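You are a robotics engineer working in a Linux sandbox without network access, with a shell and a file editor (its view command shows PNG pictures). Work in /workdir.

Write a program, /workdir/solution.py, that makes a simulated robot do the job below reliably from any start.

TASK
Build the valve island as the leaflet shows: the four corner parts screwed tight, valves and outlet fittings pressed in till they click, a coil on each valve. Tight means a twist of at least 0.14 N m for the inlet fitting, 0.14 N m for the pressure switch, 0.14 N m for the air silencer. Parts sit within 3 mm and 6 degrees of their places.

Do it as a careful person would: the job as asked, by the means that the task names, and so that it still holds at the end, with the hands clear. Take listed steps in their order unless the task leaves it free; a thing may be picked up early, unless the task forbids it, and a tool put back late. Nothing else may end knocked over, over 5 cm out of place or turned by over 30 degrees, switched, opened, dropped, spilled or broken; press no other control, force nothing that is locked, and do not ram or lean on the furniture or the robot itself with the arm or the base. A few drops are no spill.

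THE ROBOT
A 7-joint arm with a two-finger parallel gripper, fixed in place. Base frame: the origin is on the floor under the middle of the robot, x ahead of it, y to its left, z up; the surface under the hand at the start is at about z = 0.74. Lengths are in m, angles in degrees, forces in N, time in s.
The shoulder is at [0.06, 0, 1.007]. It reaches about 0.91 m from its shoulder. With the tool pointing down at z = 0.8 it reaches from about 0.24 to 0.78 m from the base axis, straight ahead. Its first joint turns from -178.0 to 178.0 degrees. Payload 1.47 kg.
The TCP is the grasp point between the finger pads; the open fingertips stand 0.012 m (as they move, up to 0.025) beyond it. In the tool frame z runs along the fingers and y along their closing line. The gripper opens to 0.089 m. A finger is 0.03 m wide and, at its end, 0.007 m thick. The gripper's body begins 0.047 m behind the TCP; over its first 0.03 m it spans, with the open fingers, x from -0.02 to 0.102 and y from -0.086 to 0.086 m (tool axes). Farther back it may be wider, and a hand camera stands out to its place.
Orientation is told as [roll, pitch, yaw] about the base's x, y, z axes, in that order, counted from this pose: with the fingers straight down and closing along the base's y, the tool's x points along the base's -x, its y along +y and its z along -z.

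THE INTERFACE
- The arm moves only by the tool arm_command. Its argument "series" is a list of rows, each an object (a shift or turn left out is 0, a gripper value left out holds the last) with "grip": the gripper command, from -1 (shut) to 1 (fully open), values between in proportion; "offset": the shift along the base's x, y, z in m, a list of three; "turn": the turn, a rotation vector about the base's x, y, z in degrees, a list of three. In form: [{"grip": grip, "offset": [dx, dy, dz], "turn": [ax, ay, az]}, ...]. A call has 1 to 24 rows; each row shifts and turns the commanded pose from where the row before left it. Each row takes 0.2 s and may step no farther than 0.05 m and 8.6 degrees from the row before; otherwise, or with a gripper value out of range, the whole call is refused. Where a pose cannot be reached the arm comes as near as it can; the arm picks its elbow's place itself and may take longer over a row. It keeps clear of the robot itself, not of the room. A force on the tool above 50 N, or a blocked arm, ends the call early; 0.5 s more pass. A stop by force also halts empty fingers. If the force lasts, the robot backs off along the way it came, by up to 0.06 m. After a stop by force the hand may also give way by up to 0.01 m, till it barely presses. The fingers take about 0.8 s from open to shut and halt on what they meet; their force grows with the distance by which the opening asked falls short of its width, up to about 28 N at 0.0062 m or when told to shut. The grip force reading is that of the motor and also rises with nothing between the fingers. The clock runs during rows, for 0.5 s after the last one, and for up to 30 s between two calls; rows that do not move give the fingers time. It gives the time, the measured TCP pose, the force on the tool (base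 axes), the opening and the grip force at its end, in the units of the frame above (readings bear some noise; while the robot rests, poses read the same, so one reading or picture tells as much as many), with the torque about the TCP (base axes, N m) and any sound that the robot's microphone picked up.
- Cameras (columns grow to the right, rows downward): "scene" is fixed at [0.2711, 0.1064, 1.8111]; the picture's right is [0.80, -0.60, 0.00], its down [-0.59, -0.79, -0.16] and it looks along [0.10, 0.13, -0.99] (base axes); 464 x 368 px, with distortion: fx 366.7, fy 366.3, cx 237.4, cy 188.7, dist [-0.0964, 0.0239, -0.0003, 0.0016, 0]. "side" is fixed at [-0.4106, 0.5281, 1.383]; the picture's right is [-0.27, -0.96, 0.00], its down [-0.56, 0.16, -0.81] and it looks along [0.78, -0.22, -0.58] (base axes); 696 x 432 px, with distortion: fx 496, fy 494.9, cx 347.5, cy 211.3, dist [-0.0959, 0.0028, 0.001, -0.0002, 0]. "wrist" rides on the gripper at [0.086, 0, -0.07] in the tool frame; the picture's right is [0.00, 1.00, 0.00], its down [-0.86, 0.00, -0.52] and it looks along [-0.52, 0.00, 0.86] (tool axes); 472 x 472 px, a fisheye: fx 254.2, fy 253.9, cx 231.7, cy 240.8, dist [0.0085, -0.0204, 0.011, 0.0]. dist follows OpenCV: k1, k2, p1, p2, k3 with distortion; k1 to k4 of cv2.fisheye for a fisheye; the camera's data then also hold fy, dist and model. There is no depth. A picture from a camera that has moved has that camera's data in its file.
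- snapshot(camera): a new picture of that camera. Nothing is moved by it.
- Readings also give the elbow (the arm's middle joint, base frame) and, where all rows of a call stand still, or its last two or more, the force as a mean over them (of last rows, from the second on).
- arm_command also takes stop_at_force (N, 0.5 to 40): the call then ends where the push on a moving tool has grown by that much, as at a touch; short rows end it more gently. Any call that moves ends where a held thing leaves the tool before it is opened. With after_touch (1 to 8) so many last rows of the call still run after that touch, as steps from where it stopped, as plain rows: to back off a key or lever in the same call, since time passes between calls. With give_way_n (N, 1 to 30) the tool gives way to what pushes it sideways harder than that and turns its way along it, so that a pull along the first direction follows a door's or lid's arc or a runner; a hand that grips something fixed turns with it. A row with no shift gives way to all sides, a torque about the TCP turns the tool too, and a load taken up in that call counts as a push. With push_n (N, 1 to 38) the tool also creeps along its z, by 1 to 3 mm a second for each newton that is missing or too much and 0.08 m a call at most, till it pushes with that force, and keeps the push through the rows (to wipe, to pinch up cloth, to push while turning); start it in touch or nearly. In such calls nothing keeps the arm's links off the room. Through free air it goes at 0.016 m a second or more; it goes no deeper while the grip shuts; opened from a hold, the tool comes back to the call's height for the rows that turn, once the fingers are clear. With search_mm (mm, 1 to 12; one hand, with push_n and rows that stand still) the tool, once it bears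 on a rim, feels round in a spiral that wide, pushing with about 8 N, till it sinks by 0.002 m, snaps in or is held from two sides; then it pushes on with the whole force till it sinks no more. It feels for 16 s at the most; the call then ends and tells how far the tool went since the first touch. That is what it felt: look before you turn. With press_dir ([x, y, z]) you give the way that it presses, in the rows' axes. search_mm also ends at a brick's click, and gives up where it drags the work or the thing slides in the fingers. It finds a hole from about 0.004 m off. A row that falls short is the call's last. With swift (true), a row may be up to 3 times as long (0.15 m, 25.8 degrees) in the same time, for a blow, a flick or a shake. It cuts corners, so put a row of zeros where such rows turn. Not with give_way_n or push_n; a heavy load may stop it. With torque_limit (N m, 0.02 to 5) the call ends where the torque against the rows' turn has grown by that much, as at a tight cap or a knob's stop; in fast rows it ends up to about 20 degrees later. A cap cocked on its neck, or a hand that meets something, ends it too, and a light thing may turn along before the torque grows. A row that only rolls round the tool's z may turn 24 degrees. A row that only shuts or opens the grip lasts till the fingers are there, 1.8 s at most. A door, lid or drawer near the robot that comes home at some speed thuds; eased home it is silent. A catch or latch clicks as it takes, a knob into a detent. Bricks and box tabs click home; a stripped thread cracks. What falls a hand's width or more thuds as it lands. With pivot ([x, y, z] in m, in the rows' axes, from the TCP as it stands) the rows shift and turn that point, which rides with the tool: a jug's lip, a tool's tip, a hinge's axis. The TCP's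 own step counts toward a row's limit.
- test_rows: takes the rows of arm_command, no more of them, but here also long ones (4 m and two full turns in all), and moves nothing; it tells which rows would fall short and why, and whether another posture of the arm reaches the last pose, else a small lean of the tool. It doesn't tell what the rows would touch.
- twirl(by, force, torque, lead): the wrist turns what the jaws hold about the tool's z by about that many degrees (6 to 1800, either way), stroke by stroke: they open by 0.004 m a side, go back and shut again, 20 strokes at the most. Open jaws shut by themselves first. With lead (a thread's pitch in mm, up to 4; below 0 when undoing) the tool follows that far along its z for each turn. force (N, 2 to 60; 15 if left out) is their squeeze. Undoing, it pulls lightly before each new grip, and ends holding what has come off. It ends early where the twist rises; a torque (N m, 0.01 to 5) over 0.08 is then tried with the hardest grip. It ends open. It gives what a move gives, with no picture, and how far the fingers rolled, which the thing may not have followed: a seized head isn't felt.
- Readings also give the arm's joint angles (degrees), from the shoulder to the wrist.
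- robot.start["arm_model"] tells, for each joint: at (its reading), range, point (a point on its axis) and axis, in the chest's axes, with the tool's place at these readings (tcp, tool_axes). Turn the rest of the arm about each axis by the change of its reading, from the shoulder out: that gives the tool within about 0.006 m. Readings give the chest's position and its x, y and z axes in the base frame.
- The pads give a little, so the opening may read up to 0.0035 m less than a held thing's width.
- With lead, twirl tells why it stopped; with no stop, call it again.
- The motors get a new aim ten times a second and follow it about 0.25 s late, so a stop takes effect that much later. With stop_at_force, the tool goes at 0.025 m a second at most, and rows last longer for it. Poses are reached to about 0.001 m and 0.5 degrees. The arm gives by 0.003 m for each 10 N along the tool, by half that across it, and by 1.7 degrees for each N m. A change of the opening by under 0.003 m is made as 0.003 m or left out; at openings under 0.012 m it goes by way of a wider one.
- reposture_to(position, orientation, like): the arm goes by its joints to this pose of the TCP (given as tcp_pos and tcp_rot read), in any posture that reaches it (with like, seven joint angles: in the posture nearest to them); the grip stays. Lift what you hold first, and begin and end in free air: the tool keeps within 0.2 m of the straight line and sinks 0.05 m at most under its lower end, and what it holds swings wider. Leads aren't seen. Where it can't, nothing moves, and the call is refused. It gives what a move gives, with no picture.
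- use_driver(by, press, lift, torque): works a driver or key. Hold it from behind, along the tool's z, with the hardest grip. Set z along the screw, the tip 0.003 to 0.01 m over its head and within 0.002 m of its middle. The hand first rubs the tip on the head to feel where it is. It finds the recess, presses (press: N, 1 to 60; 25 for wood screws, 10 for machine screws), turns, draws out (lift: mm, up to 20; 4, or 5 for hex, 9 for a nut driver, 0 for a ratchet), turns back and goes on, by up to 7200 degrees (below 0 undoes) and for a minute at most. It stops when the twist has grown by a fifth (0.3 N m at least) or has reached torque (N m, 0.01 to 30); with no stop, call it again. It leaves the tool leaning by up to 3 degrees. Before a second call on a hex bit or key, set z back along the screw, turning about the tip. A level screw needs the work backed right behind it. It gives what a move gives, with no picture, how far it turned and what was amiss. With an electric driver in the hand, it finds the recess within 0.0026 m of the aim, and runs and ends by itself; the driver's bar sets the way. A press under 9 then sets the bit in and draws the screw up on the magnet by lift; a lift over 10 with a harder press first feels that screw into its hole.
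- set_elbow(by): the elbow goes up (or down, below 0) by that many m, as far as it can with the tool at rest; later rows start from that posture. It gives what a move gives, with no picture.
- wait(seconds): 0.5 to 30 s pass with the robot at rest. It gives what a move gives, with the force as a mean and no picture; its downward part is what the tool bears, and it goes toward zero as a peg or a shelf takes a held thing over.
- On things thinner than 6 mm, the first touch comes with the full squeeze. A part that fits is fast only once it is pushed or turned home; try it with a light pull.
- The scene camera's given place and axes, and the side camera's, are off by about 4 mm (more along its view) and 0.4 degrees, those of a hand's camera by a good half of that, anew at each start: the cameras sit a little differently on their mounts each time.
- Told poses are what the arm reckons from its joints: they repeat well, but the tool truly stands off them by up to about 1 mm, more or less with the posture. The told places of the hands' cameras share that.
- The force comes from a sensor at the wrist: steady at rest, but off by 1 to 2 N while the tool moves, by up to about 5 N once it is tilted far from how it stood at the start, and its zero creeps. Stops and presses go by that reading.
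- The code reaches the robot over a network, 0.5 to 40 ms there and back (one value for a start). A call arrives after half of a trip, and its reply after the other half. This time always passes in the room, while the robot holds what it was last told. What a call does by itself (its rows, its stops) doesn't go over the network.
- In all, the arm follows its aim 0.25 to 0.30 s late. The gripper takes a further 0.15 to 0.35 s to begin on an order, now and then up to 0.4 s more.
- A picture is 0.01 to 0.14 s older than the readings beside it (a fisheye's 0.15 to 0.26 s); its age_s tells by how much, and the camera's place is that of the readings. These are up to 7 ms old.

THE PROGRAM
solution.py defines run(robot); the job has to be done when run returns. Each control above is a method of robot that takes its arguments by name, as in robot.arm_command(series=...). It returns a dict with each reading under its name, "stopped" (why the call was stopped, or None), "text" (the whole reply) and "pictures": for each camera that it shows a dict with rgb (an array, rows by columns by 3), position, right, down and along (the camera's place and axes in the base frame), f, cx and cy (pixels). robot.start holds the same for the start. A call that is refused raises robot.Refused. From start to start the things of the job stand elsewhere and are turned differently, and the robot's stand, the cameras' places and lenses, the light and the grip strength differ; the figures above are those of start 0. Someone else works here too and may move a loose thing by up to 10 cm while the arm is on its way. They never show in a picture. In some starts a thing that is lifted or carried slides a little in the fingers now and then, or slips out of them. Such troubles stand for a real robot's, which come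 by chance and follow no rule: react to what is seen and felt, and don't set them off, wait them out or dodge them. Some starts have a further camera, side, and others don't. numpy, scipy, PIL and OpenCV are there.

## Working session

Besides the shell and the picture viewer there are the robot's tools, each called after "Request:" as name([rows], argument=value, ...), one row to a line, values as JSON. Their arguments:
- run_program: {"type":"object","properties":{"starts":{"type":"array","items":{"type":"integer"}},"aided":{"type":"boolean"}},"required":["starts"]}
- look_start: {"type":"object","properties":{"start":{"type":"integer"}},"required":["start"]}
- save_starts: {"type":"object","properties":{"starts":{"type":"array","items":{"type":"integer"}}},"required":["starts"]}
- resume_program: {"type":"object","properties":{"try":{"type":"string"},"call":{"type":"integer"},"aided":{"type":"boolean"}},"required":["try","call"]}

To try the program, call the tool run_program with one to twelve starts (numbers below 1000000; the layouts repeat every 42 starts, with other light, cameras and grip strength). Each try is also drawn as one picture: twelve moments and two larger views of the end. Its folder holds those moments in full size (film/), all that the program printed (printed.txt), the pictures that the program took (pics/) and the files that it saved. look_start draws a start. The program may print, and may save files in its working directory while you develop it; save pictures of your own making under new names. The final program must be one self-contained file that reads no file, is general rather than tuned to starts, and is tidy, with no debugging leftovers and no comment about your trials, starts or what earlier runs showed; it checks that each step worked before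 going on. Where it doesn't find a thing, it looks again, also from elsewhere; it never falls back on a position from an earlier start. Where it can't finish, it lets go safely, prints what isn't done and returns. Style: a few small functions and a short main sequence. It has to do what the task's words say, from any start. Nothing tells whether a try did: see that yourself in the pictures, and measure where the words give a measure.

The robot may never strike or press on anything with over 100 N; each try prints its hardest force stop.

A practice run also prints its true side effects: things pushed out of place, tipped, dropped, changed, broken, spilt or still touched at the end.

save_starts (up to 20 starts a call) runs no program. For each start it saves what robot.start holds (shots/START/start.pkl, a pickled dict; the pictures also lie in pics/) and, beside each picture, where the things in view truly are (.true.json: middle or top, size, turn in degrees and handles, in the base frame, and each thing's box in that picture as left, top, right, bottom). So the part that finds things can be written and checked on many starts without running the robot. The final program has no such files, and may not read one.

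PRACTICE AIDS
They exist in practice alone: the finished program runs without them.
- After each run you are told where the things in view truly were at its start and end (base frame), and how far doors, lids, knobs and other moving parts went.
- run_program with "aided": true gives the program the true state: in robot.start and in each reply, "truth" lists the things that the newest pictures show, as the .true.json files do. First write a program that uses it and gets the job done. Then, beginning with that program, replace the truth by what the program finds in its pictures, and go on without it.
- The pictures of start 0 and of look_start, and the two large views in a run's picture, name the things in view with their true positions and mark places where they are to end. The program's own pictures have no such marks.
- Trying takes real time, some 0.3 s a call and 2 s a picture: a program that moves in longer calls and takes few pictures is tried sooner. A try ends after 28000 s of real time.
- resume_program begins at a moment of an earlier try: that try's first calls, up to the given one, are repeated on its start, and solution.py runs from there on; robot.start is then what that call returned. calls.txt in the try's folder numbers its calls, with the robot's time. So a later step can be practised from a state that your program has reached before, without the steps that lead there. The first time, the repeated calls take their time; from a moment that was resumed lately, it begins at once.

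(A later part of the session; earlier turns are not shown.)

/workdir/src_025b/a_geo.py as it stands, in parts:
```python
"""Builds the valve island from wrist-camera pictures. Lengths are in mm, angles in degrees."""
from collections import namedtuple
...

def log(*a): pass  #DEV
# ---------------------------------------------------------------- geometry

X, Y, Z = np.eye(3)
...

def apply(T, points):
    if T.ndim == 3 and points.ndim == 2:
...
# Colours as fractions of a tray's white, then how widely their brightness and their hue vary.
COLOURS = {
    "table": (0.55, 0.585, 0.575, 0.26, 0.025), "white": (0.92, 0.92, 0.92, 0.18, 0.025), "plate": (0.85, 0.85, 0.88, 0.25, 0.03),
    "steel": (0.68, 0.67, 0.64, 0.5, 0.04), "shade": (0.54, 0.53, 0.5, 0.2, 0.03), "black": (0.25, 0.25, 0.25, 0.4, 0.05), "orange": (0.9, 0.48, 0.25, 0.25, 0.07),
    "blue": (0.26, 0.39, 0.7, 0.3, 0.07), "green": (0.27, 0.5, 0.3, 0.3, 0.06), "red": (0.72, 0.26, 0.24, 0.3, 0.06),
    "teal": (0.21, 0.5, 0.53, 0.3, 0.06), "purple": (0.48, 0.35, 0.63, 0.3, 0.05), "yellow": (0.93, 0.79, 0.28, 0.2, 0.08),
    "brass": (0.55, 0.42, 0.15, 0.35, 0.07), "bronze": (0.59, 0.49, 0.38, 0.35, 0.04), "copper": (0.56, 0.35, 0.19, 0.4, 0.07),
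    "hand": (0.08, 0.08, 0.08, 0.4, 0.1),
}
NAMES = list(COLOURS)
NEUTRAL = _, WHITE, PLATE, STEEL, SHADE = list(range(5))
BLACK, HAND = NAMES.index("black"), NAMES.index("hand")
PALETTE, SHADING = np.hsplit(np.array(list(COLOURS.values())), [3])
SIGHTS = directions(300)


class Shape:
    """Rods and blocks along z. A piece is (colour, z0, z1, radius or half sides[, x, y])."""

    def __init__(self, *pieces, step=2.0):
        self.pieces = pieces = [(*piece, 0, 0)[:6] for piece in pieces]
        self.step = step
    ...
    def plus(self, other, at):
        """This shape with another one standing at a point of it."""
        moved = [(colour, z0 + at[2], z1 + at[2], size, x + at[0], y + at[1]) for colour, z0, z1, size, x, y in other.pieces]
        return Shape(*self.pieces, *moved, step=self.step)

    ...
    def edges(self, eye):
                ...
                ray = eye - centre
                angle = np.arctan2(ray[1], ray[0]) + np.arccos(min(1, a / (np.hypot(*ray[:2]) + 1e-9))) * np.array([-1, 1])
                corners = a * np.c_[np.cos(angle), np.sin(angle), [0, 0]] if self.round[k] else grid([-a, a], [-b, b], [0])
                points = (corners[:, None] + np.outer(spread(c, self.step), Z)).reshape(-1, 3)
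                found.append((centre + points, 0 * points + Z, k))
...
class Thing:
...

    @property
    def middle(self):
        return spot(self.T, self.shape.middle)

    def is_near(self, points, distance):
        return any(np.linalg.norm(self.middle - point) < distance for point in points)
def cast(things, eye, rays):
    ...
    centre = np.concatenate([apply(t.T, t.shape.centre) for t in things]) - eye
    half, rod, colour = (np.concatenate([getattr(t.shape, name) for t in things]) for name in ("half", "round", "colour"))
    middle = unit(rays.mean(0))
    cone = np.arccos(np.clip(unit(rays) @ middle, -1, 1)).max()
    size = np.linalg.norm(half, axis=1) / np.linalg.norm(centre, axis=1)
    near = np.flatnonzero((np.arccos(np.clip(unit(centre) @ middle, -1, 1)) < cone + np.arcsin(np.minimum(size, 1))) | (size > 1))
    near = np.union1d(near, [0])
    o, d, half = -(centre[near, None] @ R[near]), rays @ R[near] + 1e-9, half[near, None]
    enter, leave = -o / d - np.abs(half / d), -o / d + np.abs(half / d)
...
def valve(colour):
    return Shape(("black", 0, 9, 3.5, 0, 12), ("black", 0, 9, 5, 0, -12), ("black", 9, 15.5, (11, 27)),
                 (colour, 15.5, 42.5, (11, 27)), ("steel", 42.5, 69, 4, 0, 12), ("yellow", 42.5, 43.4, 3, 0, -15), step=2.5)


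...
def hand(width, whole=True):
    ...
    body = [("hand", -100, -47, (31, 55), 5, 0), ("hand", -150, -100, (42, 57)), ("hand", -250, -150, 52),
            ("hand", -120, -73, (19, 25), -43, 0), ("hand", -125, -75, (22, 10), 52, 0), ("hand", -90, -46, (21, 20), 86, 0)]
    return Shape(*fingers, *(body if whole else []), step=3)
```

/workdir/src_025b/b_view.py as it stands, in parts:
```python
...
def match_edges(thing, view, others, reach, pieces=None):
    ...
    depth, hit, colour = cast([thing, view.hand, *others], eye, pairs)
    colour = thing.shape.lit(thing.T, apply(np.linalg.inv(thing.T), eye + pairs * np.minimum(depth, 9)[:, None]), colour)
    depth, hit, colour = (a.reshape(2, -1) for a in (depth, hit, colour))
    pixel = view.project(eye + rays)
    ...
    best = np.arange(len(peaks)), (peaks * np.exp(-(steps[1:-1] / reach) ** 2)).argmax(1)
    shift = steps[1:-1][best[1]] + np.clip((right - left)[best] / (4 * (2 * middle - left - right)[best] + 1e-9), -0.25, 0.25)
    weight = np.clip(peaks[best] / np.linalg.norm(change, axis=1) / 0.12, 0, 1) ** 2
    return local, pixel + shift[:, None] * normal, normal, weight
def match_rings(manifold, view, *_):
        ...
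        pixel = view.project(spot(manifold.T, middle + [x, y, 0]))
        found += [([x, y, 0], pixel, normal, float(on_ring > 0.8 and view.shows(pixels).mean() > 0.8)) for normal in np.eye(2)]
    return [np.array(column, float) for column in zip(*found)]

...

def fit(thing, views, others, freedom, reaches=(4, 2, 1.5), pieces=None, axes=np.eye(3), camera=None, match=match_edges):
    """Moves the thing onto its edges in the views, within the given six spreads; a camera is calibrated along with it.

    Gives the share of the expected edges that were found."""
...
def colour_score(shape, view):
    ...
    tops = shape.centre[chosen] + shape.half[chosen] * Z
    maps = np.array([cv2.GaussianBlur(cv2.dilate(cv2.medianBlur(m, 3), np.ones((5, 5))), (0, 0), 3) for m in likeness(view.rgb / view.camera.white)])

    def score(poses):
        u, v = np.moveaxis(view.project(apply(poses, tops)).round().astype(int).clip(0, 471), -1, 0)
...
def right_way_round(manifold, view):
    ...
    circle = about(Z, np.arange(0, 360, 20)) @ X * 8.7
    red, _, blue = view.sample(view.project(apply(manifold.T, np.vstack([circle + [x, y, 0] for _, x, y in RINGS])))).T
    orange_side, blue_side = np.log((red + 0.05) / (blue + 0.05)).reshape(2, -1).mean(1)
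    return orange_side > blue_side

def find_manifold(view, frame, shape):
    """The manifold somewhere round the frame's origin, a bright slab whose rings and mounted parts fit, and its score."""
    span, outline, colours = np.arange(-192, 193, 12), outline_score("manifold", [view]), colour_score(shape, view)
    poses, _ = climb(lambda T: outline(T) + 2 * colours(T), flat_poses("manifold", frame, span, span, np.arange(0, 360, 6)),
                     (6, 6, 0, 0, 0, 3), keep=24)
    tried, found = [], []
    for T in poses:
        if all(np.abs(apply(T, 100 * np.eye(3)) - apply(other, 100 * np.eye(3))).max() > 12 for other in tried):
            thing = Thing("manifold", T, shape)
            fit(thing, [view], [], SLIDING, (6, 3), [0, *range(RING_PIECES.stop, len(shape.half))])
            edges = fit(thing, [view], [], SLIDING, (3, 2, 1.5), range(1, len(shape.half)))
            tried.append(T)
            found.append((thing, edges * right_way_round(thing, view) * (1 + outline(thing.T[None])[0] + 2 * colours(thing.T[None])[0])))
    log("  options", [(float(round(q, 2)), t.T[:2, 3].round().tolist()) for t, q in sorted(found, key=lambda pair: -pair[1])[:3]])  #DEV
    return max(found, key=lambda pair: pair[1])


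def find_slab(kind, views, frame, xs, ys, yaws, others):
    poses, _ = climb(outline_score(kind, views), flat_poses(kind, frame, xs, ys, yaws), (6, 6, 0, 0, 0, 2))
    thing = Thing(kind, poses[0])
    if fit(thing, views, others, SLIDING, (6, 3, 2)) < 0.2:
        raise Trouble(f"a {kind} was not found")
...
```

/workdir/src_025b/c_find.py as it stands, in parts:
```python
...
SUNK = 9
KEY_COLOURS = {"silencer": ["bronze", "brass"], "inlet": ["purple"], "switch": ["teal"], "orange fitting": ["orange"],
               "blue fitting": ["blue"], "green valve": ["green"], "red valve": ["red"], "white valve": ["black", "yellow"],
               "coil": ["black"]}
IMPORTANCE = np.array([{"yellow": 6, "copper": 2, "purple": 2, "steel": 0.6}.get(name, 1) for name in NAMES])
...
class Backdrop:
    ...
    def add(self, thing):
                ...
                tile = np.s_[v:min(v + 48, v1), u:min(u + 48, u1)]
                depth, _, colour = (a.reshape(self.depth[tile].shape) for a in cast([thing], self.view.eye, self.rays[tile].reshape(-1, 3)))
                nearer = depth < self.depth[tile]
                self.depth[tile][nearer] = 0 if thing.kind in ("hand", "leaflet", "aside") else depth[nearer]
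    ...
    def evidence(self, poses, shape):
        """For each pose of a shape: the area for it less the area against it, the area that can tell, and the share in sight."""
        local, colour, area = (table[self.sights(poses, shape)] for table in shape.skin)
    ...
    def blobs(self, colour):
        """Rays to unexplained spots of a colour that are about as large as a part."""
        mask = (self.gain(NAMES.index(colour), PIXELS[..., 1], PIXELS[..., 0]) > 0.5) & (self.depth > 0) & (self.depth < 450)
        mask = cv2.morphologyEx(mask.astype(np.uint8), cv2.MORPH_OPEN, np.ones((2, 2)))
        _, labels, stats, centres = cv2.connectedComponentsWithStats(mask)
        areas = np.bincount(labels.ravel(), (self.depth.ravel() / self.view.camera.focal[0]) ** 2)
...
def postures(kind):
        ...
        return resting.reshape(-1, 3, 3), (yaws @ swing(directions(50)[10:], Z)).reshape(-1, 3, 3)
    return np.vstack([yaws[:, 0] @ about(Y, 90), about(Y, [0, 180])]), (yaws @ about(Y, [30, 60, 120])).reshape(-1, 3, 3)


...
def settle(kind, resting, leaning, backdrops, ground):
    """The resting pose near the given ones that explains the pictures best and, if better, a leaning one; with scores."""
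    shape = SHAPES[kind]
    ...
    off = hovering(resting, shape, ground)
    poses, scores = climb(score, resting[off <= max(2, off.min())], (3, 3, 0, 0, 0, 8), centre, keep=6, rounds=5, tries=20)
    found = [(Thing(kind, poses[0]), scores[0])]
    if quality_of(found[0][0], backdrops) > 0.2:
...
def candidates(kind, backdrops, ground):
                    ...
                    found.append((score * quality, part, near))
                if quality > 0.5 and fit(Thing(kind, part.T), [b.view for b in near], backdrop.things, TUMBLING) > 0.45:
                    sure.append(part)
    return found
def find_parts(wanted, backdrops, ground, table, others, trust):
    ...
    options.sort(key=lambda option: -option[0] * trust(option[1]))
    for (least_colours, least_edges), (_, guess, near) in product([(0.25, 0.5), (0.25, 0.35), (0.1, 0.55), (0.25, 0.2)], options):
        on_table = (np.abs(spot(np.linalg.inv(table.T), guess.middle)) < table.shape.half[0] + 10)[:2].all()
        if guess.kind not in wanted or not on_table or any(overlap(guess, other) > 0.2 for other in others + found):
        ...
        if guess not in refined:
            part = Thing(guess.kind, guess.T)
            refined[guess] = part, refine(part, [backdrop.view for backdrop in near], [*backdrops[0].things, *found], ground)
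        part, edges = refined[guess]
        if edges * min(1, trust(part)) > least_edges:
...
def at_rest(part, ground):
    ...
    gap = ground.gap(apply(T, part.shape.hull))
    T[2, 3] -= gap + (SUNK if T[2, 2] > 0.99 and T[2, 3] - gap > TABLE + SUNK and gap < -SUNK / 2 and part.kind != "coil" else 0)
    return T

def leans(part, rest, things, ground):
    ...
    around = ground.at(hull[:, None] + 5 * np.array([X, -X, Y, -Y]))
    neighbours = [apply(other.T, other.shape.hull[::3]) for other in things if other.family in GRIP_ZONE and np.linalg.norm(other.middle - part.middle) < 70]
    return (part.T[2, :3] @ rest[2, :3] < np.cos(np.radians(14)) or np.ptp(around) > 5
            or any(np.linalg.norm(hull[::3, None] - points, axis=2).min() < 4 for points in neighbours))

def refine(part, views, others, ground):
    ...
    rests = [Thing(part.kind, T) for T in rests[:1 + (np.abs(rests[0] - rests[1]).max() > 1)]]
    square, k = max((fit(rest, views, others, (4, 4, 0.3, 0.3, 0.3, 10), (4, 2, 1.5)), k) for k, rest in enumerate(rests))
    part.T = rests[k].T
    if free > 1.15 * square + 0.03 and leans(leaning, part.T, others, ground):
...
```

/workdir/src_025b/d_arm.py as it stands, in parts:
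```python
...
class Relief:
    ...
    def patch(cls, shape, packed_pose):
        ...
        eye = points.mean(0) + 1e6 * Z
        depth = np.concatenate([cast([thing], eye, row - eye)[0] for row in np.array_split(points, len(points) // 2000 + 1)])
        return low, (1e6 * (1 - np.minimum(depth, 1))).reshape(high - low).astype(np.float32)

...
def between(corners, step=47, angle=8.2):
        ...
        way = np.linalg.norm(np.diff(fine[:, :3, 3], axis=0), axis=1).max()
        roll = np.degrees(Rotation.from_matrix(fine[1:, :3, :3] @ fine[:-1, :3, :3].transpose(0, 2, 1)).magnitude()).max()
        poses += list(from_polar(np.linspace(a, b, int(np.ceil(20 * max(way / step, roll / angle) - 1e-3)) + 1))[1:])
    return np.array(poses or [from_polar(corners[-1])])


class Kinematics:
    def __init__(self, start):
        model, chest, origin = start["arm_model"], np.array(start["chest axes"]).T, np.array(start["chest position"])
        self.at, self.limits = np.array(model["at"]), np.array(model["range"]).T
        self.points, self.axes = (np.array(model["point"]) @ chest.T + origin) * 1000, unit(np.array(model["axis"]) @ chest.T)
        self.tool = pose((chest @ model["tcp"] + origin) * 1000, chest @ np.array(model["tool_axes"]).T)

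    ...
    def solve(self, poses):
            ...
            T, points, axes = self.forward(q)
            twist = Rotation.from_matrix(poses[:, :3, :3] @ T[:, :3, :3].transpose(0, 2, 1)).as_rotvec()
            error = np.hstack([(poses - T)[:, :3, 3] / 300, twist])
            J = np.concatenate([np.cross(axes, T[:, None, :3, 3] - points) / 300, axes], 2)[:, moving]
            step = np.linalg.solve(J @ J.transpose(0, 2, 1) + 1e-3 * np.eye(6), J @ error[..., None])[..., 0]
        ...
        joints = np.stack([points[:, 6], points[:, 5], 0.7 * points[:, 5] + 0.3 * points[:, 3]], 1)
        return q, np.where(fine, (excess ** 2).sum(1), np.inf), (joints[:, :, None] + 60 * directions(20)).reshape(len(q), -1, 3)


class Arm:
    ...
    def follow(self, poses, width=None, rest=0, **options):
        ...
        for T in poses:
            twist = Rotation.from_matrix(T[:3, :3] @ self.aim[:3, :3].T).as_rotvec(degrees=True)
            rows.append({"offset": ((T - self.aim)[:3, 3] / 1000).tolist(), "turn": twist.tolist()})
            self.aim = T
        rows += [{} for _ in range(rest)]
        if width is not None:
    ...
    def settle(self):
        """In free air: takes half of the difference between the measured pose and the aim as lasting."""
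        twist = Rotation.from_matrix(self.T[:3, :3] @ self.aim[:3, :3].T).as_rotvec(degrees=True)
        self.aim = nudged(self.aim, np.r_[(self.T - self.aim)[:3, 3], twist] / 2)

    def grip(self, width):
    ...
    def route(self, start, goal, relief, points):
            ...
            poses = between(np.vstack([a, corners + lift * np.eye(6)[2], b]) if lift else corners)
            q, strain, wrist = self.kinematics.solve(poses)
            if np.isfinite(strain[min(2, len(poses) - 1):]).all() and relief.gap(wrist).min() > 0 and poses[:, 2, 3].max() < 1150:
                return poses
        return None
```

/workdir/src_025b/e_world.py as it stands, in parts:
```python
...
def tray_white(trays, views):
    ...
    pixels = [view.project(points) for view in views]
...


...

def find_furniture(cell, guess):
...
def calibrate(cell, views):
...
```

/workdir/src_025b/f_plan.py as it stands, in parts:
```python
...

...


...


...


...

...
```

```bash
cd /workdir && cat > tidy1.py <<'EOF'
from ed import *
# ---- a_geo
sub('a_geo','''"""Builds the valve island from wrist-camera pictures. Lengths are in mm, angles in degrees."""''','''"""Builds the valve island. Lengths are in mm, angles in degrees, poses are 4 x 4 matrices in the base frame.

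The wrist camera finds the manifold, the trays and the loose parts by fitting simple solid models to their colours and
edges. The parts are then mounted in the leaflet's order. Each is looked at from close by, stood up on a tray if it has
fallen over, led into its seat by feel, screwed or pressed home and checked in a picture. After any mishap the hand
puts down what it holds, and the robot looks round anew.
"""''')
sub('a_geo','''def log(*a): pass  #DEV
# ----''','''def log(*a): pass  #DEV

# ----''')
s=open('src/a_geo.py').read()
i=s.index('COLOURS = {'); j=s.index('NAMES = list')
s=s[:i]+'''COLOURS = {
    "table": (0.55, 0.585, 0.575, 0.26, 0.025),
    "white": (0.92, 0.92, 0.92, 0.18, 0.025),
    "plate": (0.85, 0.85, 0.88, 0.25, 0.03),
    "steel": (0.68, 0.67, 0.64, 0.5, 0.04),
    "shade": (0.54, 0.53, 0.5, 0.2, 0.03),
    "black": (0.25, 0.25, 0.25, 0.4, 0.05),
    "orange": (0.9, 0.48, 0.25, 0.25, 0.07),
    "blue": (0.26, 0.39, 0.7, 0.3, 0.07),
    "green": (0.27, 0.5, 0.3, 0.3, 0.06),
    "red": (0.72, 0.26, 0.24, 0.3, 0.06),
    "teal": (0.21, 0.5, 0.53, 0.3, 0.06),
    "purple": (0.48, 0.35, 0.63, 0.3, 0.05),
    "yellow": (0.93, 0.79, 0.28, 0.2, 0.08),
    "brass": (0.55, 0.42, 0.15, 0.35, 0.07),
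    "bronze": (0.59, 0.49, 0.38, 0.35, 0.04),
    "copper": (0.56, 0.35, 0.19, 0.4, 0.07),
    "hand": (0.08, 0.08, 0.08, 0.4, 0.1),
}
'''+s[j:]
open('src/a_geo.py','w').write(s)
sub('a_geo','''        moved = [(colour, z0 + at[2], z1 + at[2], size, x + at[0], y + at[1]) for colour, z0, z1, size, x, y in other.pieces]
''','''        dx, dy, dz = at
        moved = [(colour, z0 + dz, z1 + dz, size, x + dx, y + dy) for colour, z0, z1, size, x, y in other.pieces]
''')
sub('a_geo','''                angle = np.arctan2(ray[1], ray[0]) + np.arccos(min(1, a / (np.hypot(*ray[:2]) + 1e-9))) * np.array([-1, 1])
                corners = a * np.c_[np.cos(angle), np.sin(angle), [0, 0]] if self.round[k] else grid([-a, a], [-b, b], [0])
''','''                grazing = np.arccos(min(1, a / (np.hypot(*ray[:2]) + 1e-9)))
                angle = np.arctan2(ray[1], ray[0]) + np.array([-grazing, grazing])
                contour = a * np.c_[np.cos(angle), np.sin(angle), [0, 0]]
                corners = contour if self.round[k] else grid([-a, a], [-b, b], [0])
''')
sub('a_geo','''    half, rod, colour = (np.concatenate([getattr(t.shape, name) for t in things]) for name in ("half", "round", "colour"))
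''','''    half, rod, colour = (np.concatenate([getattr(t.shape, name) for t in things])
                         for name in ("half", "round", "colour"))
''')
sub('a_geo','''    near = np.flatnonzero((np.arccos(np.clip(unit(centre) @ middle, -1, 1)) < cone + np.arcsin(np.minimum(size, 1))) | (size > 1))
    near = np.union1d(near, [0])
''','''    aside = np.arccos(np.clip(unit(centre) @ middle, -1, 1))
    near = np.union1d(np.flatnonzero((aside < cone + np.arcsin(np.minimum(size, 1))) | (size > 1)), [0])
''')
sub('a_geo','''                 (colour, 15.5, 42.5, (11, 27)), ("steel", 42.5, 69, 4, 0, 12), ("yellow", 42.5, 43.4, 3, 0, -15), step=2.5)''',
'''                 (colour, 15.5, 42.5, (11, 27)), ("steel", 42.5, 69, 4, 0, 12), ("yellow", 42.5, 43.4, 3, 0, -15),
                 step=2.5)''')
sub('a_geo','''("hand", -120, -73, (19, 25), -43, 0), ("hand", -125, -75, (22, 10), 52, 0), ("hand", -90, -46, (21, 20), 86, 0)]''',
'''("hand", -120, -73, (19, 25), -43, 0), ("hand", -125, -75, (22, 10), 52, 0),
            ("hand", -90, -46, (21, 20), 86, 0)]''')
# ---- b_view
sub('b_view','''    colour = thing.shape.lit(thing.T, apply(np.linalg.inv(thing.T), eye + pairs * np.minimum(depth, 9)[:, None]), colour)
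''','''    met = apply(np.linalg.inv(thing.T), eye + pairs * np.minimum(depth, 9)[:, None])
    colour = thing.shape.lit(thing.T, met, colour)
''')
sub('b_view','''    shift = steps[1:-1][best[1]] + np.clip((right - left)[best] / (4 * (2 * middle - left - right)[best] + 1e-9), -0.25, 0.25)
''','''    vertex = (right - left)[best] / (4 * (2 * middle - left - right)[best] + 1e-9)
    shift = steps[1:-1][best[1]] + np.clip(vertex, -0.25, 0.25)
''')
sub('b_view','''        found += [([x, y, 0], pixel, normal, float(on_ring > 0.8 and view.shows(pixels).mean() > 0.8)) for normal in np.eye(2)]
''','''        weight = float(on_ring > 0.8 and view.shows(pixels).mean() > 0.8)
        found += [([x, y, 0], pixel, normal, weight) for normal in np.eye(2)]
''')
sub('b_view','''    """Moves the thing onto its edges in the views, within the given six spreads; a camera is calibrated along with it.
''','''    """Moves the thing onto its edges in the views, within the given six spreads; a camera is calibrated with it.
''')
sub('b_view','''def fit(thing, views, others, freedom, reaches=(4, 2, 1.5), pieces=None, axes=np.eye(3), camera=None, match=match_edges):''',
'''def fit(thing, views, others, freedom, reaches=(4, 2, 1.5), pieces=None, axes=np.eye(3), camera=None,
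        match=match_edges):''')
sub('b_view','''    maps = np.array([cv2.GaussianBlur(cv2.dilate(cv2.medianBlur(m, 3), np.ones((5, 5))), (0, 0), 3) for m in likeness(view.rgb / view.camera.white)])
''','''    maps = np.array([cv2.GaussianBlur(cv2.dilate(cv2.medianBlur(m, 3), np.ones((5, 5))), (0, 0), 3)
                     for m in likeness(view.rgb / view.camera.white)])
''')
sub('b_view','''    red, _, blue = view.sample(view.project(apply(manifold.T, np.vstack([circle + [x, y, 0] for _, x, y in RINGS])))).T
''','''    rings = apply(manifold.T, np.vstack([circle + [x, y, 0] for _, x, y in RINGS]))
    red, _, blue = view.sample(view.project(rings)).T
''')
redo('b_view','find_manifold','''
def find_manifold(view, frame, shape):
    """The manifold somewhere round the frame's origin, a bright slab whose rings and parts fit, and its score."""
    outline, colours = outline_score("manifold", [view]), colour_score(shape, view)

    def looks(poses):
        return outline(poses) + 2 * colours(poses)

    span = np.arange(-192, 193, 12)
    poses = flat_poses("manifold", frame, span, span, np.arange(0, 360, 6))
    tried, found = [], []
    for T in climb(looks, poses, (6, 6, 0, 0, 0, 3), keep=24)[0]:
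        if all(np.abs(apply(T, 100 * np.eye(3)) - apply(other, 100 * np.eye(3))).max() > 12 for other in tried):
            thing = Thing("manifold", T, shape)
            fit(thing, [view], [], SLIDING, (6, 3), [0, *range(RING_PIECES.stop, len(shape.half))])
            edges = fit(thing, [view], [], SLIDING, (3, 2, 1.5), range(1, len(shape.half)))
            tried.append(T)
            found.append((thing, edges * right_way_round(thing, view) * (1 + looks(thing.T[None])[0])))
    log("  options", [(float(round(q, 2)), t.T[:2, 3].round().tolist()) for t, q in sorted(found, key=lambda pair: -pair[1])[:3]])  #DEV
    return max(found, key=lambda pair: pair[1])
''')
# ---- c_find
sub('c_find','''KEY_COLOURS = {"silencer": ["bronze", "brass"], "inlet": ["purple"], "switch": ["teal"], "orange fitting": ["orange"],
               "blue fitting": ["blue"], "green valve": ["green"], "red valve": ["red"], "white valve": ["black", "yellow"],
               "coil": ["black"]}''','''KEY_COLOURS = {"silencer": ["bronze", "brass"], "inlet": ["purple"], "switch": ["teal"], "coil": ["black"],
               "orange fitting": ["orange"], "blue fitting": ["blue"],
               "green valve": ["green"], "red valve": ["red"], "white valve": ["black", "yellow"]}''')
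sub('c_find','''                depth, _, colour = (a.reshape(self.depth[tile].shape) for a in cast([thing], self.view.eye, self.rays[tile].reshape(-1, 3)))
''','''                hits = cast([thing], self.view.eye, self.rays[tile].reshape(-1, 3))
                depth, _, colour = (a.reshape(self.depth[tile].shape) for a in hits)
''')
sub('c_find','''        """For each pose of a shape: the area for it less the area against it, the area that can tell, and the share in sight."""''',
'''        """For each pose of a shape: the area for it less that against, the area that can tell, the share in sight."""''')
sub('c_find','''        mask = (self.gain(NAMES.index(colour), PIXELS[..., 1], PIXELS[..., 0]) > 0.5) & (self.depth > 0) & (self.depth < 450)
''','''        gain = self.gain(NAMES.index(colour), PIXELS[..., 1], PIXELS[..., 0])
        mask = (gain > 0.5) & (self.depth > 0) & (self.depth < 450)
''')
sub('c_find','''    return np.vstack([yaws[:, 0] @ about(Y, 90), about(Y, [0, 180])]), (yaws @ about(Y, [30, 60, 120])).reshape(-1, 3, 3)
''','''    resting = np.vstack([yaws[:, 0] @ about(Y, 90), about(Y, [0, 180])])
    return resting, (yaws @ about(Y, [30, 60, 120])).reshape(-1, 3, 3)
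''')
sub('c_find','''    """The resting pose near the given ones that explains the pictures best and, if better, a leaning one; with scores."""''',
'''    """The resting pose that explains the pictures best and, if it is better still, a leaning one; with scores."""''')
sub('c_find','''    poses, scores = climb(score, resting[off <= max(2, off.min())], (3, 3, 0, 0, 0, 8), centre, keep=6, rounds=5, tries=20)
''','''    resting = resting[off <= max(2, off.min())]
    poses, scores = climb(score, resting, (3, 3, 0, 0, 0, 8), centre, keep=6, rounds=5, tries=20)
''')
sub('c_find','''    for (least_colours, least_edges), (_, guess, near) in product([(0.25, 0.5), (0.25, 0.35), (0.1, 0.55), (0.25, 0.2)], options):
''','''    demands = [(0.25, 0.5), (0.25, 0.35), (0.1, 0.55), (0.25, 0.2)]
    for (least_colours, least_edges), (_, guess, near) in product(demands, options):
''')
sub('c_find','''            part = Thing(guess.kind, guess.T)
            refined[guess] = part, refine(part, [backdrop.view for backdrop in near], [*backdrops[0].things, *found], ground)
''','''            part, views = Thing(guess.kind, guess.T), [backdrop.view for backdrop in near]
            refined[guess] = part, refine(part, views, [*backdrops[0].things, *found], ground)
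''')
sub('c_find','''    T[2, 3] -= gap + (SUNK if T[2, 2] > 0.99 and T[2, 3] - gap > TABLE + SUNK and gap < -SUNK / 2 and part.kind != "coil" else 0)
''','''    in_hole = T[2, 2] > 0.99 and T[2, 3] - gap > TABLE + SUNK and gap < -SUNK / 2 and part.kind != "coil"
    T[2, 3] -= gap + SUNK * in_hole
''')
sub('c_find','''    neighbours = [apply(other.T, other.shape.hull[::3]) for other in things if other.family in GRIP_ZONE and np.linalg.norm(other.middle - part.middle) < 70]
''','''    neighbours = [apply(other.T, other.shape.hull[::3]) for other in things
                  if other.family in GRIP_ZONE and other.is_near([part.middle], 70)]
''')
sub('c_find','''    square, k = max((fit(rest, views, others, (4, 4, 0.3, 0.3, 0.3, 10), (4, 2, 1.5)), k) for k, rest in enumerate(rests))
''','''    square, k = max((fit(rest, views, others, (4, 4, 0.3, 0.3, 0.3, 10)), k) for k, rest in enumerate(rests))
''')
sub('c_find','''                if quality > 0.5 and fit(Thing(kind, part.T), [b.view for b in near], backdrop.things, TUMBLING) > 0.45:
''','''                views = [other.view for other in near]
                if quality > 0.5 and fit(Thing(kind, part.T), views, backdrop.things, TUMBLING) > 0.45:
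''')
# ---- d_arm
sub('d_arm','''        depth = np.concatenate([cast([thing], eye, row - eye)[0] for row in np.array_split(points, len(points) // 2000 + 1)])
''','''        rows = np.array_split(points, len(points) // 2000 + 1)
        depth = np.concatenate([cast([thing], eye, row - eye)[0] for row in rows])
''')
sub('d_arm','''        roll = np.degrees(Rotation.from_matrix(fine[1:, :3, :3] @ fine[:-1, :3, :3].transpose(0, 2, 1)).magnitude()).max()
        poses += list(from_polar(np.linspace(a, b, int(np.ceil(20 * max(way / step, roll / angle) - 1e-3)) + 1))[1:])
''','''        roll = np.linalg.norm(twist_between(fine[:-1], fine[1:]), axis=1).max()
        rows = int(np.ceil(20 * max(way / step, roll / angle) - 1e-3))
        poses += list(from_polar(np.linspace(a, b, rows + 1))[1:])
''')
sub('a_geo','''def apply(T, points):''','''def twist_between(a, b):
    """The rotation vectors that take the turn of poses a to that of poses b."""
    return Rotation.from_matrix(b[..., :3, :3] @ np.swapaxes(a[..., :3, :3], -1, -2)).as_rotvec(degrees=True)


def apply(T, points):''')
sub('d_arm','''            twist = Rotation.from_matrix(poses[:, :3, :3] @ T[:, :3, :3].transpose(0, 2, 1)).as_rotvec()
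            error = np.hstack([(poses - T)[:, :3, 3] / 300, twist])
''','''            error = np.hstack([(poses - T)[:, :3, 3] / 300, np.radians(twist_between(T, poses))])
''')
sub('d_arm','''            twist = Rotation.from_matrix(T[:3, :3] @ self.aim[:3, :3].T).as_rotvec(degrees=True)
            rows.append({"offset": ((T - self.aim)[:3, 3] / 1000).tolist(), "turn": twist.tolist()})
''','''            rows.append({"offset": ((T - self.aim)[:3, 3] / 1000).tolist(),
                         "turn": twist_between(self.aim, T).tolist()})
''')
sub('d_arm','''        twist = Rotation.from_matrix(self.T[:3, :3] @ self.aim[:3, :3].T).as_rotvec(degrees=True)
        self.aim = nudged(self.aim, np.r_[(self.T - self.aim)[:3, 3], twist] / 2)
''','''        self.aim = nudged(self.aim, np.r_[(self.T - self.aim)[:3, 3], twist_between(self.aim, self.T)] / 2)
''')
sub('g_job','''    twist = Rotation.from_matrix(goal[:3, :3] @ arm.aim[:3, :3].T).as_rotvec(degrees=True)
    way = (goal - arm.aim)[:3, 3]
''','''    way, twist = (goal - arm.aim)[:3, 3], twist_between(arm.aim, goal)
''')
sub('d_arm','''        self.points, self.axes = (np.array(model["point"]) @ chest.T + origin) * 1000, unit(np.array(model["axis"]) @ chest.T)
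''','''        self.points = (np.array(model["point"]) @ chest.T + origin) * 1000
        self.axes = unit(np.array(model["axis"]) @ chest.T)
''')
sub('d_arm','''        self.at, self.limits = np.array(model["at"]), np.array(model["range"]).T
''','''        self.at = np.array(model["at"])
''')
sub('d_arm','''class Kinematics:
''','''class Kinematics:
    """The arm's joints, from the model that the robot gives."""

''')
sub('d_arm','''        return q, np.where(fine, (excess ** 2).sum(1), np.inf), (joints[:, :, None] + 60 * directions(20)).reshape(len(q), -1, 3)
''','''        bulk = (joints[:, :, None] + 60 * directions(20)).reshape(len(q), -1, 3)
        return q, np.where(fine, (excess ** 2).sum(1), np.inf), bulk
''')
sub('d_arm','''            q, strain, wrist = self.kinematics.solve(poses)
            if np.isfinite(strain[min(2, len(poses) - 1):]).all() and relief.gap(wrist).min() > 0 and poses[:, 2, 3].max() < 1150:
''','''            _, strain, wrist = self.kinematics.solve(poses)
            within_reach = np.isfinite(strain[min(2, len(poses) - 1):]).all() and poses[:, 2, 3].max() < 1150
            if within_reach and relief.gap(wrist).min() > 0:
''')
sub('d_arm','''    @property
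    def force(self):
        return np.array(self.reading.get("mean force", self.reading["contact_force"]))

''','''    @property  #DEV
    def force(self):  #DEV
        return np.array(self.reading.get("mean force", self.reading["contact_force"]))  #DEV
''')
# ---- e_world
sub('e_world','''    return np.median(np.vstack([view.sample(p[view.shows(p)]) * view.camera.white for view, p in zip(views, pixels)]), 0)
''','''    samples = [view.sample(p[view.shows(p)]) * view.camera.white for view, p in zip(views, pixels)]
    return np.median(np.vstack(samples), 0)
''')
redo('e_world','find_furniture','''
def search_manifold(cell, guess):
    """Looks from an azimuth and to its sides till the manifold shows in the middle. Gives it and that view."""
    shape = cell.manifold.shape if cell.manifold else SHAPES["manifold"]
    azimuths = list(guess + np.array([0, 20, -20, 40, -40]))
    for _ in range(6):
        azimuth = azimuths.pop(0) if azimuths else guess
        view = overview(cell, azimuth)
        frame = pose(from_polar([azimuth, 460, 0, 0, 0, 0])[:3, 3], about(Z, azimuth - 90))
        manifold, score = find_manifold(view, frame, shape)
        if score > 0.2 and abs(to_polar(manifold.T)[0] - azimuth) > 12:
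            azimuths.insert(0, to_polar(manifold.T)[0])
        elif score > 0.45:
            return manifold, view
    raise Trouble("the manifold was not found")


def find_furniture(cell, guess):
    """Finds the manifold, the leaflet, the trays and the table, searching from an azimuth. Gives the views taken."""
    manifold, view = search_manifold(cell, guess)
    azimuth = to_polar(manifold.T)[0]
    views = [view] + [overview(cell, azimuth + offset) for offset in (-40, -15, 15, 40)]
    frame = pose(manifold.T[:3, 3] * [1, 1, 0], about(Z, azimuth - 90))
    yaws, span = np.arange(-44, 45, 4), np.arange(-210, 211, 14)
    leaflet = find_slab("leaflet", views, frame, span, np.arange(40, 310, 14), yaws, [manifold])
    trays = [find_slab("tray", views, frame, side * np.arange(170, 450, 14), span, yaws, [manifold, leaflet])
             for side in (-1, 1)]
    left, right = (tray.T[:3, 3] for tray in trays)
    cell.manifold, cell.leaflet, cell.trays = manifold, leaflet, trays
    cell.frame = pose(left * [1, 1, 0], swing(X, unit(right - left)))
    cell.camera.white = tray_white(trays, views)
    cell.table, cell.keep_out = find_table(views, cell.frame), surroundings(cell.frame, leaflet)
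    return views
''')
sub('e_world','''    close = [cell.look(manifold.T[:3, 3] - about(Z, azimuth + yaw) @ X * 15, 180, azimuth + yaw) for yaw in (60, 180, 300)]
''','''    yaws = azimuth + np.array([60, 180, 300])
    close = [cell.look(manifold.T[:3, 3] - about(Z, yaw) @ X * 15, 180, yaw) for yaw in yaws]
''')
sub('e_world','''        fit(thing, views + close, cell.things(thing), (3, 3, 0, 0, 0, 1), (3, 1.5), RING_PIECES if thing is cell.manifold else None)
''','''        pieces = RING_PIECES if thing is cell.manifold else None
        fit(thing, views + close, cell.things(thing), (3, 3, 0, 0, 0, 1), (3, 1.5), pieces)
''')
sub('e_world','''    cell.parts = find_parts(wanted, backdrops, cell.ground(), cell.table, [], lambda p: 0.5 if p.is_near(cell.doubted, 20) else 1)
''','''    cell.parts = find_parts(wanted, backdrops, cell.ground(), cell.table, [],
                            trust=lambda part: 0.5 if part.is_near(cell.doubted, 20) else 1)
''')
# ---- f_plan
sub('f_plan','''GRIP_ZONE = {"fitting": (15, 30), "coil": (0, 22), "silencer": (19, 48), "switch": (21, 51), "inlet": (10, 38), "valve": (14, 42)}''',
'''GRIP_ZONE = {"fitting": (15, 30), "coil": (0, 22), "silencer": (19, 48), "switch": (21, 51), "inlet": (10, 38),
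             "valve": (14, 42)}''')
sub('f_plan','''    walls = [slab.T[:3, k] @ part.T[:3, :3] for slab in (cell.manifold, *cell.trays) for k in (0, 1) if slab.is_near([part.middle], 230)]
''','''    slabs = [slab for slab in (cell.manifold, *cell.trays) if slab.is_near([part.middle], 230)]
    walls = [slab.T[:3, k] @ part.T[:3, :3] for slab in slabs for k in (0, 1)]
''')
sub('f_plan','''    return [(line, True) for line in square] + [(line, False) for line in level if np.abs(square @ line[:, None]).max() < 0.98]
''','''    askew = [line for line in level if np.abs(square @ line[:, None]).max() < 0.98]
    return [(line, True) for line in square] + [(line, False) for line in askew]
''')
sub('f_plan','''    flip, tilt, slide = grid([0, 180], np.arange(-60, 61, 5 if square else 20), np.arange(-21, 22, 3 if square else 1.5)).T
''','''    tilts, slides = np.arange(-60, 61, 5 if square else 20), np.arange(-21, 22, 3 if square else 1.5)
    flip, tilt, slide = grid([0, 180], tilts, slides).T
''')
sub('f_plan','''    hold = np.min([np.clip(np.minimum(15 - np.abs(c[..., 0]), tip - c[..., 2]) / 3, 0, 1).mean(1) for c in contacts], 0)
''','''    within_pads = [np.minimum(15 - np.abs(c[..., 0]), tip - c[..., 2]) for c in contacts]
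    hold = np.min([np.clip(depth / 3, 0, 1).mean(1) for depth in within_pads], 0)
''')
sub('f_plan','''        found = feasible(cell, part, [grasp for line in lines for margin in margins for grasp in grasps_along(part, *line, *margin)])
''','''        found = [grasp for line, margin in product(lines, margins) for grasp in grasps_along(part, *line, *margin)]
        found = feasible(cell, part, found)
''')
sub('f_plan','''    return sorted((g._replace(cost=g.cost + c) for g, c in zip(found, costs) if c < np.inf), key=lambda grasp: grasp.cost)
''','''    found = [grasp._replace(cost=grasp.cost + cost) for grasp, cost in zip(found, costs) if cost < np.inf]
    return sorted(found, key=lambda grasp: grasp.cost)
''')
sub('f_plan','''    cost = (np.abs(radius - 480) - 60).clip(0) / 150 + (80 - room).clip(0) / 40 + np.linalg.norm(spots - part.middle, axis=1) / 800
''','''    way = np.linalg.norm(spots - part.middle, axis=1)
    cost = (np.abs(radius - 480) - 60).clip(0) / 150 + (80 - room).clip(0) / 40 + way / 800
''')
sub('f_plan','''    """Places on the trays, between their rows of holes, where a part can be set down; best first, with their costs."""''',
'''    """Places between the trays' rows of holes where a part can be set down; best first, with their costs."""''')
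sub('f_plan','''    """Poses in which the part, so grasped, can be let go at a height in an attitude (a rotation, free to yaw); best first."""''',
'''    """Costs and poses, best first, in which the part can be let go at a height in an attitude that is free to yaw."""''')
sub('f_plan','''    poses = pose(spots[k.astype(int)] - R @ part.shape.middle * [1, 1, 0] + Z * (height - (part.shape.hull @ attitude[2]).min()), R)
''','''    level = height - (part.shape.hull @ attitude[2]).min()
    poses = pose(spots[k.astype(int)] - R @ part.shape.middle * [1, 1, 0] + Z * level, R)
''')
sub('f_plan','''        room = (apply(grasp.T, hand(round(grasp.opening)).hull) @ attitude[2]).min() - (part.shape.hull @ attitude[2]).min()
        lean = np.degrees(np.arccos(np.clip(-attitude[2] @ grasp.T[:3, 2], -1, 1)))
        if room + height > 1.2 and lean < 73:
            ranked.append((grasp.cost + max(0, 4 - room) / 8 + max(0, lean - 55) / 40, grasp, attitude, max(0, 1.2 - room)))
''','''        up = attitude[2]
        room = (apply(grasp.T, hand(round(grasp.opening)).hull) @ up).min() - (part.shape.hull @ up).min()
        lean = np.degrees(np.arccos(np.clip(-up @ grasp.T[:3, 2], -1, 1)))
        if room + height > 1.2 and lean < 73:
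            cost = grasp.cost + max(0, 4 - room) / 8 + max(0, lean - 55) / 40
            ranked.append((cost, grasp, attitude, max(0, 1.2 - room)))
''')
sub('f_plan','''    return best_move(cell, part, [g for g in options if g.square], lambda g: swing(min(upward, key=lambda up: up @ g.T[:3, 2]), Z))
''','''    return best_move(cell, part, [grasp for grasp in options if grasp.square],
                     lambda grasp: swing(min(upward, key=lambda up: up @ grasp.T[:3, 2]), Z))
''')
sub('f_plan','''        if min(costs.values(), default=np.inf) > easy and not any(np.allclose(T[:3, :3], places[j][:3, :3]) for j in costs):
''','''        if min(costs.values(), default=np.inf) <= easy:
            break
        if not any(np.allclose(T[:3, :3], places[j][:3, :3]) for j in costs):
''')
sub('f_plan','''    return grasp, easiest_first(cell, part, places, lambda: plan_standing_up(cell, part, grasps(cell, part, True))[0], 1.1)
''','''    return grasp, easiest_first(cell, part, places,
                                lambda: plan_standing_up(cell, part, grasps(cell, part, True))[0], 1.1)
''')
# ---- g_job
sub('g_job','''    """Looks at the part from close by and grasps it. Gives False if it lies otherwise than the grasp was planned for."""''',
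'''    """Looks at the part from close by and grasps it. Gives False if it lies otherwise than was planned for."""''')
sub('g_job','''    """Carries the held part to the first of some poses on a tray or the table that can be reached and leaves it there."""''',
'''    """Carries the held part to the first of some poses that can be reached, feels for the ground and lets go."""''')
sub('g_job','''SEATS = [("silencer", -113, 40, -SUNK), ("silencer", 113, 40, -SUNK), ("inlet", -113, -40, -SUNK), ("switch", 113, -40, -SUNK),
         *[("orange fitting", x, 52, -SUNK) for x in STATIONS],
         *[(f"{colour} valve", x, 0, -SUNK) for colour, x in zip(("green", "white", "green", "red"), STATIONS)],
         *[("coil", x, 12, 33.5) for x in STATIONS], *[("blue fitting", x, -52, -SUNK) for x in STATIONS]]

# By family: how high over its seat a part first touches, how high it stands at most once it is in, the push and the twist.
''','''SEATS = [
    ("silencer", -113, 40, -SUNK), ("silencer", 113, 40, -SUNK),
    ("inlet", -113, -40, -SUNK), ("switch", 113, -40, -SUNK),
    *[("orange fitting", x, 52, -SUNK) for x in STATIONS],
    *[(f"{colour} valve", x, 0, -SUNK) for colour, x in zip(("green", "white", "green", "red"), STATIONS)],
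    *[("coil", x, 12, 33.5) for x in STATIONS],
    *[("blue fitting", x, -52, -SUNK) for x in STATIONS],
]

# By family: the height over its seat at which a part first touches and below which it is in, the push and the twist.
''')
sub('g_job','''        parts = sorted((part for part in cell.parts if part.kind == kind), key=lambda p: (not is_at(cell, p, seat), -round(p.T[2, 2], 1)))
''','''        parts = [part for part in cell.parts if part.kind == kind]
        parts.sort(key=lambda part: (not is_at(cell, part, seat), -round(part.T[2, 2], 1)))
''')
sub('g_job','''        distances = {other: min(np.linalg.norm(other.middle - p.middle) for p in parts) for other in cell.parts if other not in parts + cleared}
''','''        distances = {other: min(np.linalg.norm(other.middle - part.middle) for part in parts)
                     for other in cell.parts if other not in parts + cleared}
''')
sub('g_job','''    for step in (lambda: lift(cell, 15), lambda: set_down(cell, *cell.taken_from), lambda: lower(cell, pose(-150 * Z) @ arm.aim, 3, 4)):
''','''    for step in (lambda: lift(cell, 15), lambda: set_down(cell, *cell.taken_from),
                 lambda: lower(cell, pose(-150 * Z) @ arm.aim, 3, 4)):
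''')
EOF
python3 tidy1.py && for f in src/*.py; do grep -n "" $f | grep -v "#DEV" | awk -v f=$(basename $f) '{i=index($0,":"); s=substr($0,i+1); if (length(s)>120) print f":"$0}'; done; grep -n "limits\|\.force" src/*.py *.py | grep -v "^main\|^solution" | cut -c1-120
```

```text
src/g_job.py:65:    log("  grip", round(arm.width, 1), "for", round(grasp.width, 1), "short", round(short, 1), "F", arm.
src/g_job.py:130:    log("  set down", (cell.arm.T - goal)[:3, 3].round(1), "F", cell.arm.force)  #DEV
src/g_job.py:181:    return f"h {height(cell, seat):.2f} off {(R.T @ (cell.arm.T @ cell.held.T - cell.manifold.T @ seat)
tidy1.py:199:sub('d_arm','''        self.at, self.limits = np.array(model["at"]), np.array(model["range"]).T
```

```bash
cd /workdir && cat > mkfinal.sh <<'EOF'
#!/bin/sh
cd /workdir; ./build.sh; grep -v "#DEV" main.py > final.py
python3 - <<'P'
import ast,re,builtins,collections
s=open('/workdir/final.py').read(); t=ast.parse(s)
names=collections.Counter(n.id for n in ast.walk(t) if isinstance(n,ast.Name) and isinstance(n.ctx,ast.Load))
attrs=collections.Counter(n.attr for n in ast.walk(t) if isinstance(n,ast.Attribute) and isinstance(n.ctx,ast.Load))
top=set()
for n in t.body:
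    if isinstance(n,(ast.FunctionDef,ast.ClassDef)): top.add(n.name)
    elif isinstance(n,(ast.Import,ast.ImportFrom)): top|={a.asname or a.name for a in n.names}
    elif isinstance(n,ast.Assign): top|={x.id for g in n.targets for x in ast.walk(g) if isinstance(x,ast.Name)}
print('unused top', [n for n in top if not names[n]])
print('unused methods',[f.name for c in t.body if isinstance(c,ast.ClassDef) for f in c.body if isinstance(f,ast.FunctionDef) and not attrs[f.name] and f.name[0]!='_'])
print('unused attrs',{n.attr for n in ast.walk(t) if isinstance(n,ast.Attribute) and isinstance(n.ctx,ast.Store) and not attrs[n.attr]})
for f in ast.walk(t):
    if isinstance(f,ast.FunctionDef):
        st={n.id for n in ast.walk(f) if isinstance(n,ast.Name) and isinstance(n.ctx,ast.Store)}|{a.arg for g in ast.walk(f) if isinstance(g,ast.arguments) for a in g.args+g.kwonlyargs+[x for x in (g.vararg,g.kwarg) if x]}|{g.name for g in ast.walk(f) if isinstance(g,(ast.FunctionDef,ast.ExceptHandler)) and g is not f}
        ld={n.id for n in ast.walk(f) if isinstance(n,ast.Name) and isinstance(n.ctx,ast.Load)}
        u=st-ld-{'_','self',None}
        if u: print('unused in',f.name,u)
        m=ld-st-top-set(dir(builtins))
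        if m and (f in t.body or any(f in c.body for c in t.body if isinstance(c,ast.ClassDef))): print('unknown in',f.name,m)
print(len(s.split('\n')),'lines; longest',max(map(len,s.split('\n'))), '; triple blanks',len(re.findall(r'\n\n\n\n',s)), '; longest functions',sorted([(f.end_lineno-f.lineno+1,f.name) for f in ast.walk(t) if isinstance(f,ast.FunctionDef)])[-6:])
for m in re.finditer(r'(\n*)# ------.*(\n*)',s): print(len(m[1]),len(m[2]),end='; ')
P
EOF
chmod +x mkfinal.sh; ./mkfinal.sh; head -24 final.py; cat t6.py
```

```text
unused top ['_', 'run']
unused methods []
unused attrs set()
unused in blobs {'stats'}
1719 lines; longest 120 ; triple blanks 2 ; longest functions [(23, 'outline_score'), (24, 'grasps_along'), (27, 'enter'), (30, 'fit'), (34, 'match_edges'), (39, 'take')]
3 2; 3 2; 3 3; 3 3; 4 2; 2 2; 3 3; 3 2; 3 2; 3 2; 3 3; """Builds the valve island. Lengths are in mm, angles in degrees, poses are 4 x 4 matrices in the base frame.

The wrist camera finds the manifold, the trays and the loose parts by fitting simple solid models to their colours and
edges. The parts are then mounted in the leaflet's order. Each is looked at from close by, stood up on a tray if it has
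fallen over, led into its seat by feel, screwed or pressed home and checked in a picture. After any mishap the hand
puts down what it holds, and the robot looks round anew.
"""
from collections import namedtuple
from contextlib import suppress
from functools import cached_property, lru_cache
from itertools import product

import cv2
import numpy as np
from scipy.ndimage import map_coordinates
from scipy.spatial.transform import Rotation
from scipy.stats import siegelslopes


# ---------------------------------------------------------------- geometry

X, Y, Z = np.eye(3)
FINGERS_DOWN = np.diag([-1.0, 1.0, -1.0])

"""re-run all surveys of recorded runs"""
from dev import *
import re,sys
for f in sys.argv[1:]:
  C,N=calls(f'runs/{f}'); lines=open(f'runs/{f}/log.txt').read().split('\n')
  for i,n in list(enumerate([int(re.match(r'\[(\d+) ',l)[1]) for l in lines if ' survey ' in l]))[:int(os.environ.get("K",99))]:
    note=[x for x in N if x[0]=='cell' and x[1]==n]
    if not note: continue
    c=pickle.loads(note[0][2]); old=c.parts; c.parts=[]; want=[k for k,*_ in note[0][3]]
    ns=[k for k in C if C[k][0]=='snapshot' and k<=n]
    c.table=find_table([view_at(C,k,c.camera) for k in (ns[-13:-8] if i else ns[-16:-11])],c.frame)
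    t=time.process_time(); new=find_parts(want,[c.backdrop(view_at(C,k,c.camera)) for k in ns[-8:]],c.ground(),c.table,[],lambda p:1)
    d=[(min([np.linalg.norm(p.middle-o.middle) for o in old if o.kind==p.kind] or [999]),p) for p in new]
    print(f,n,len(want),len(old),len(new),round(time.process_time()-t),'s',[(p.kind,round(x),p.middle.round().tolist(),round(p.T[2,2],2),round(p.quality,2),round(max(p.info),2)) for x,p in d if x>2.5 or max(p.info)<0.5],flush=True)
```

```bash
cd /workdir && python3 - <<'EOF'
from ed import *
import re,glob
sub('c_find','_, labels, stats, centres = cv2.connectedComponentsWithStats(mask)','_, labels, _, centres = cv2.connectedComponentsWithStats(mask)')
for f in sorted(glob.glob('src/*.py')):
    s=open(f).read()
    s=s.strip('\n')+'\n'
    if 'a_geo' not in f: s='\n\n'+s
    # one blank line before constants, two before definitions
    s=re.sub(r'(# ------.*)\n+(?=def |class )',r'\1\n\n\n',s)
    s=re.sub(r'(# ------.*)\n+(?!def |class |\n)',r'\1\n\n',s)
    s=re.sub(r'\n\n\n\n+','\n\n\n',s)
    open(f,'w').write(s)
sub('g_job','''{cell.arm.heard}"  #DEV


def enter''','''{cell.arm.heard}"  #DEV
def enter''')
EOF
./mkfinal.sh; echo; K=1 python3 t6.py 025_start165 025_start153; ./mkdev.sh
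```

```text
unused top ['run', '_']
unused methods []
unused attrs set()
1718 lines; longest 120 ; triple blanks 0 ; longest functions [(23, 'outline_score'), (24, 'grasps_along'), (27, 'enter'), (30, 'fit'), (34, 'match_edges'), (39, 'take')]
3 2; 3 2; 3 3; 3 3; 3 2; 3 2; 3 3; 3 2; 3 3; 3 2; 3 3; 
025_start165 38 20 20 20 46 s []
025_start153 38 20 20 20 42 s []
```

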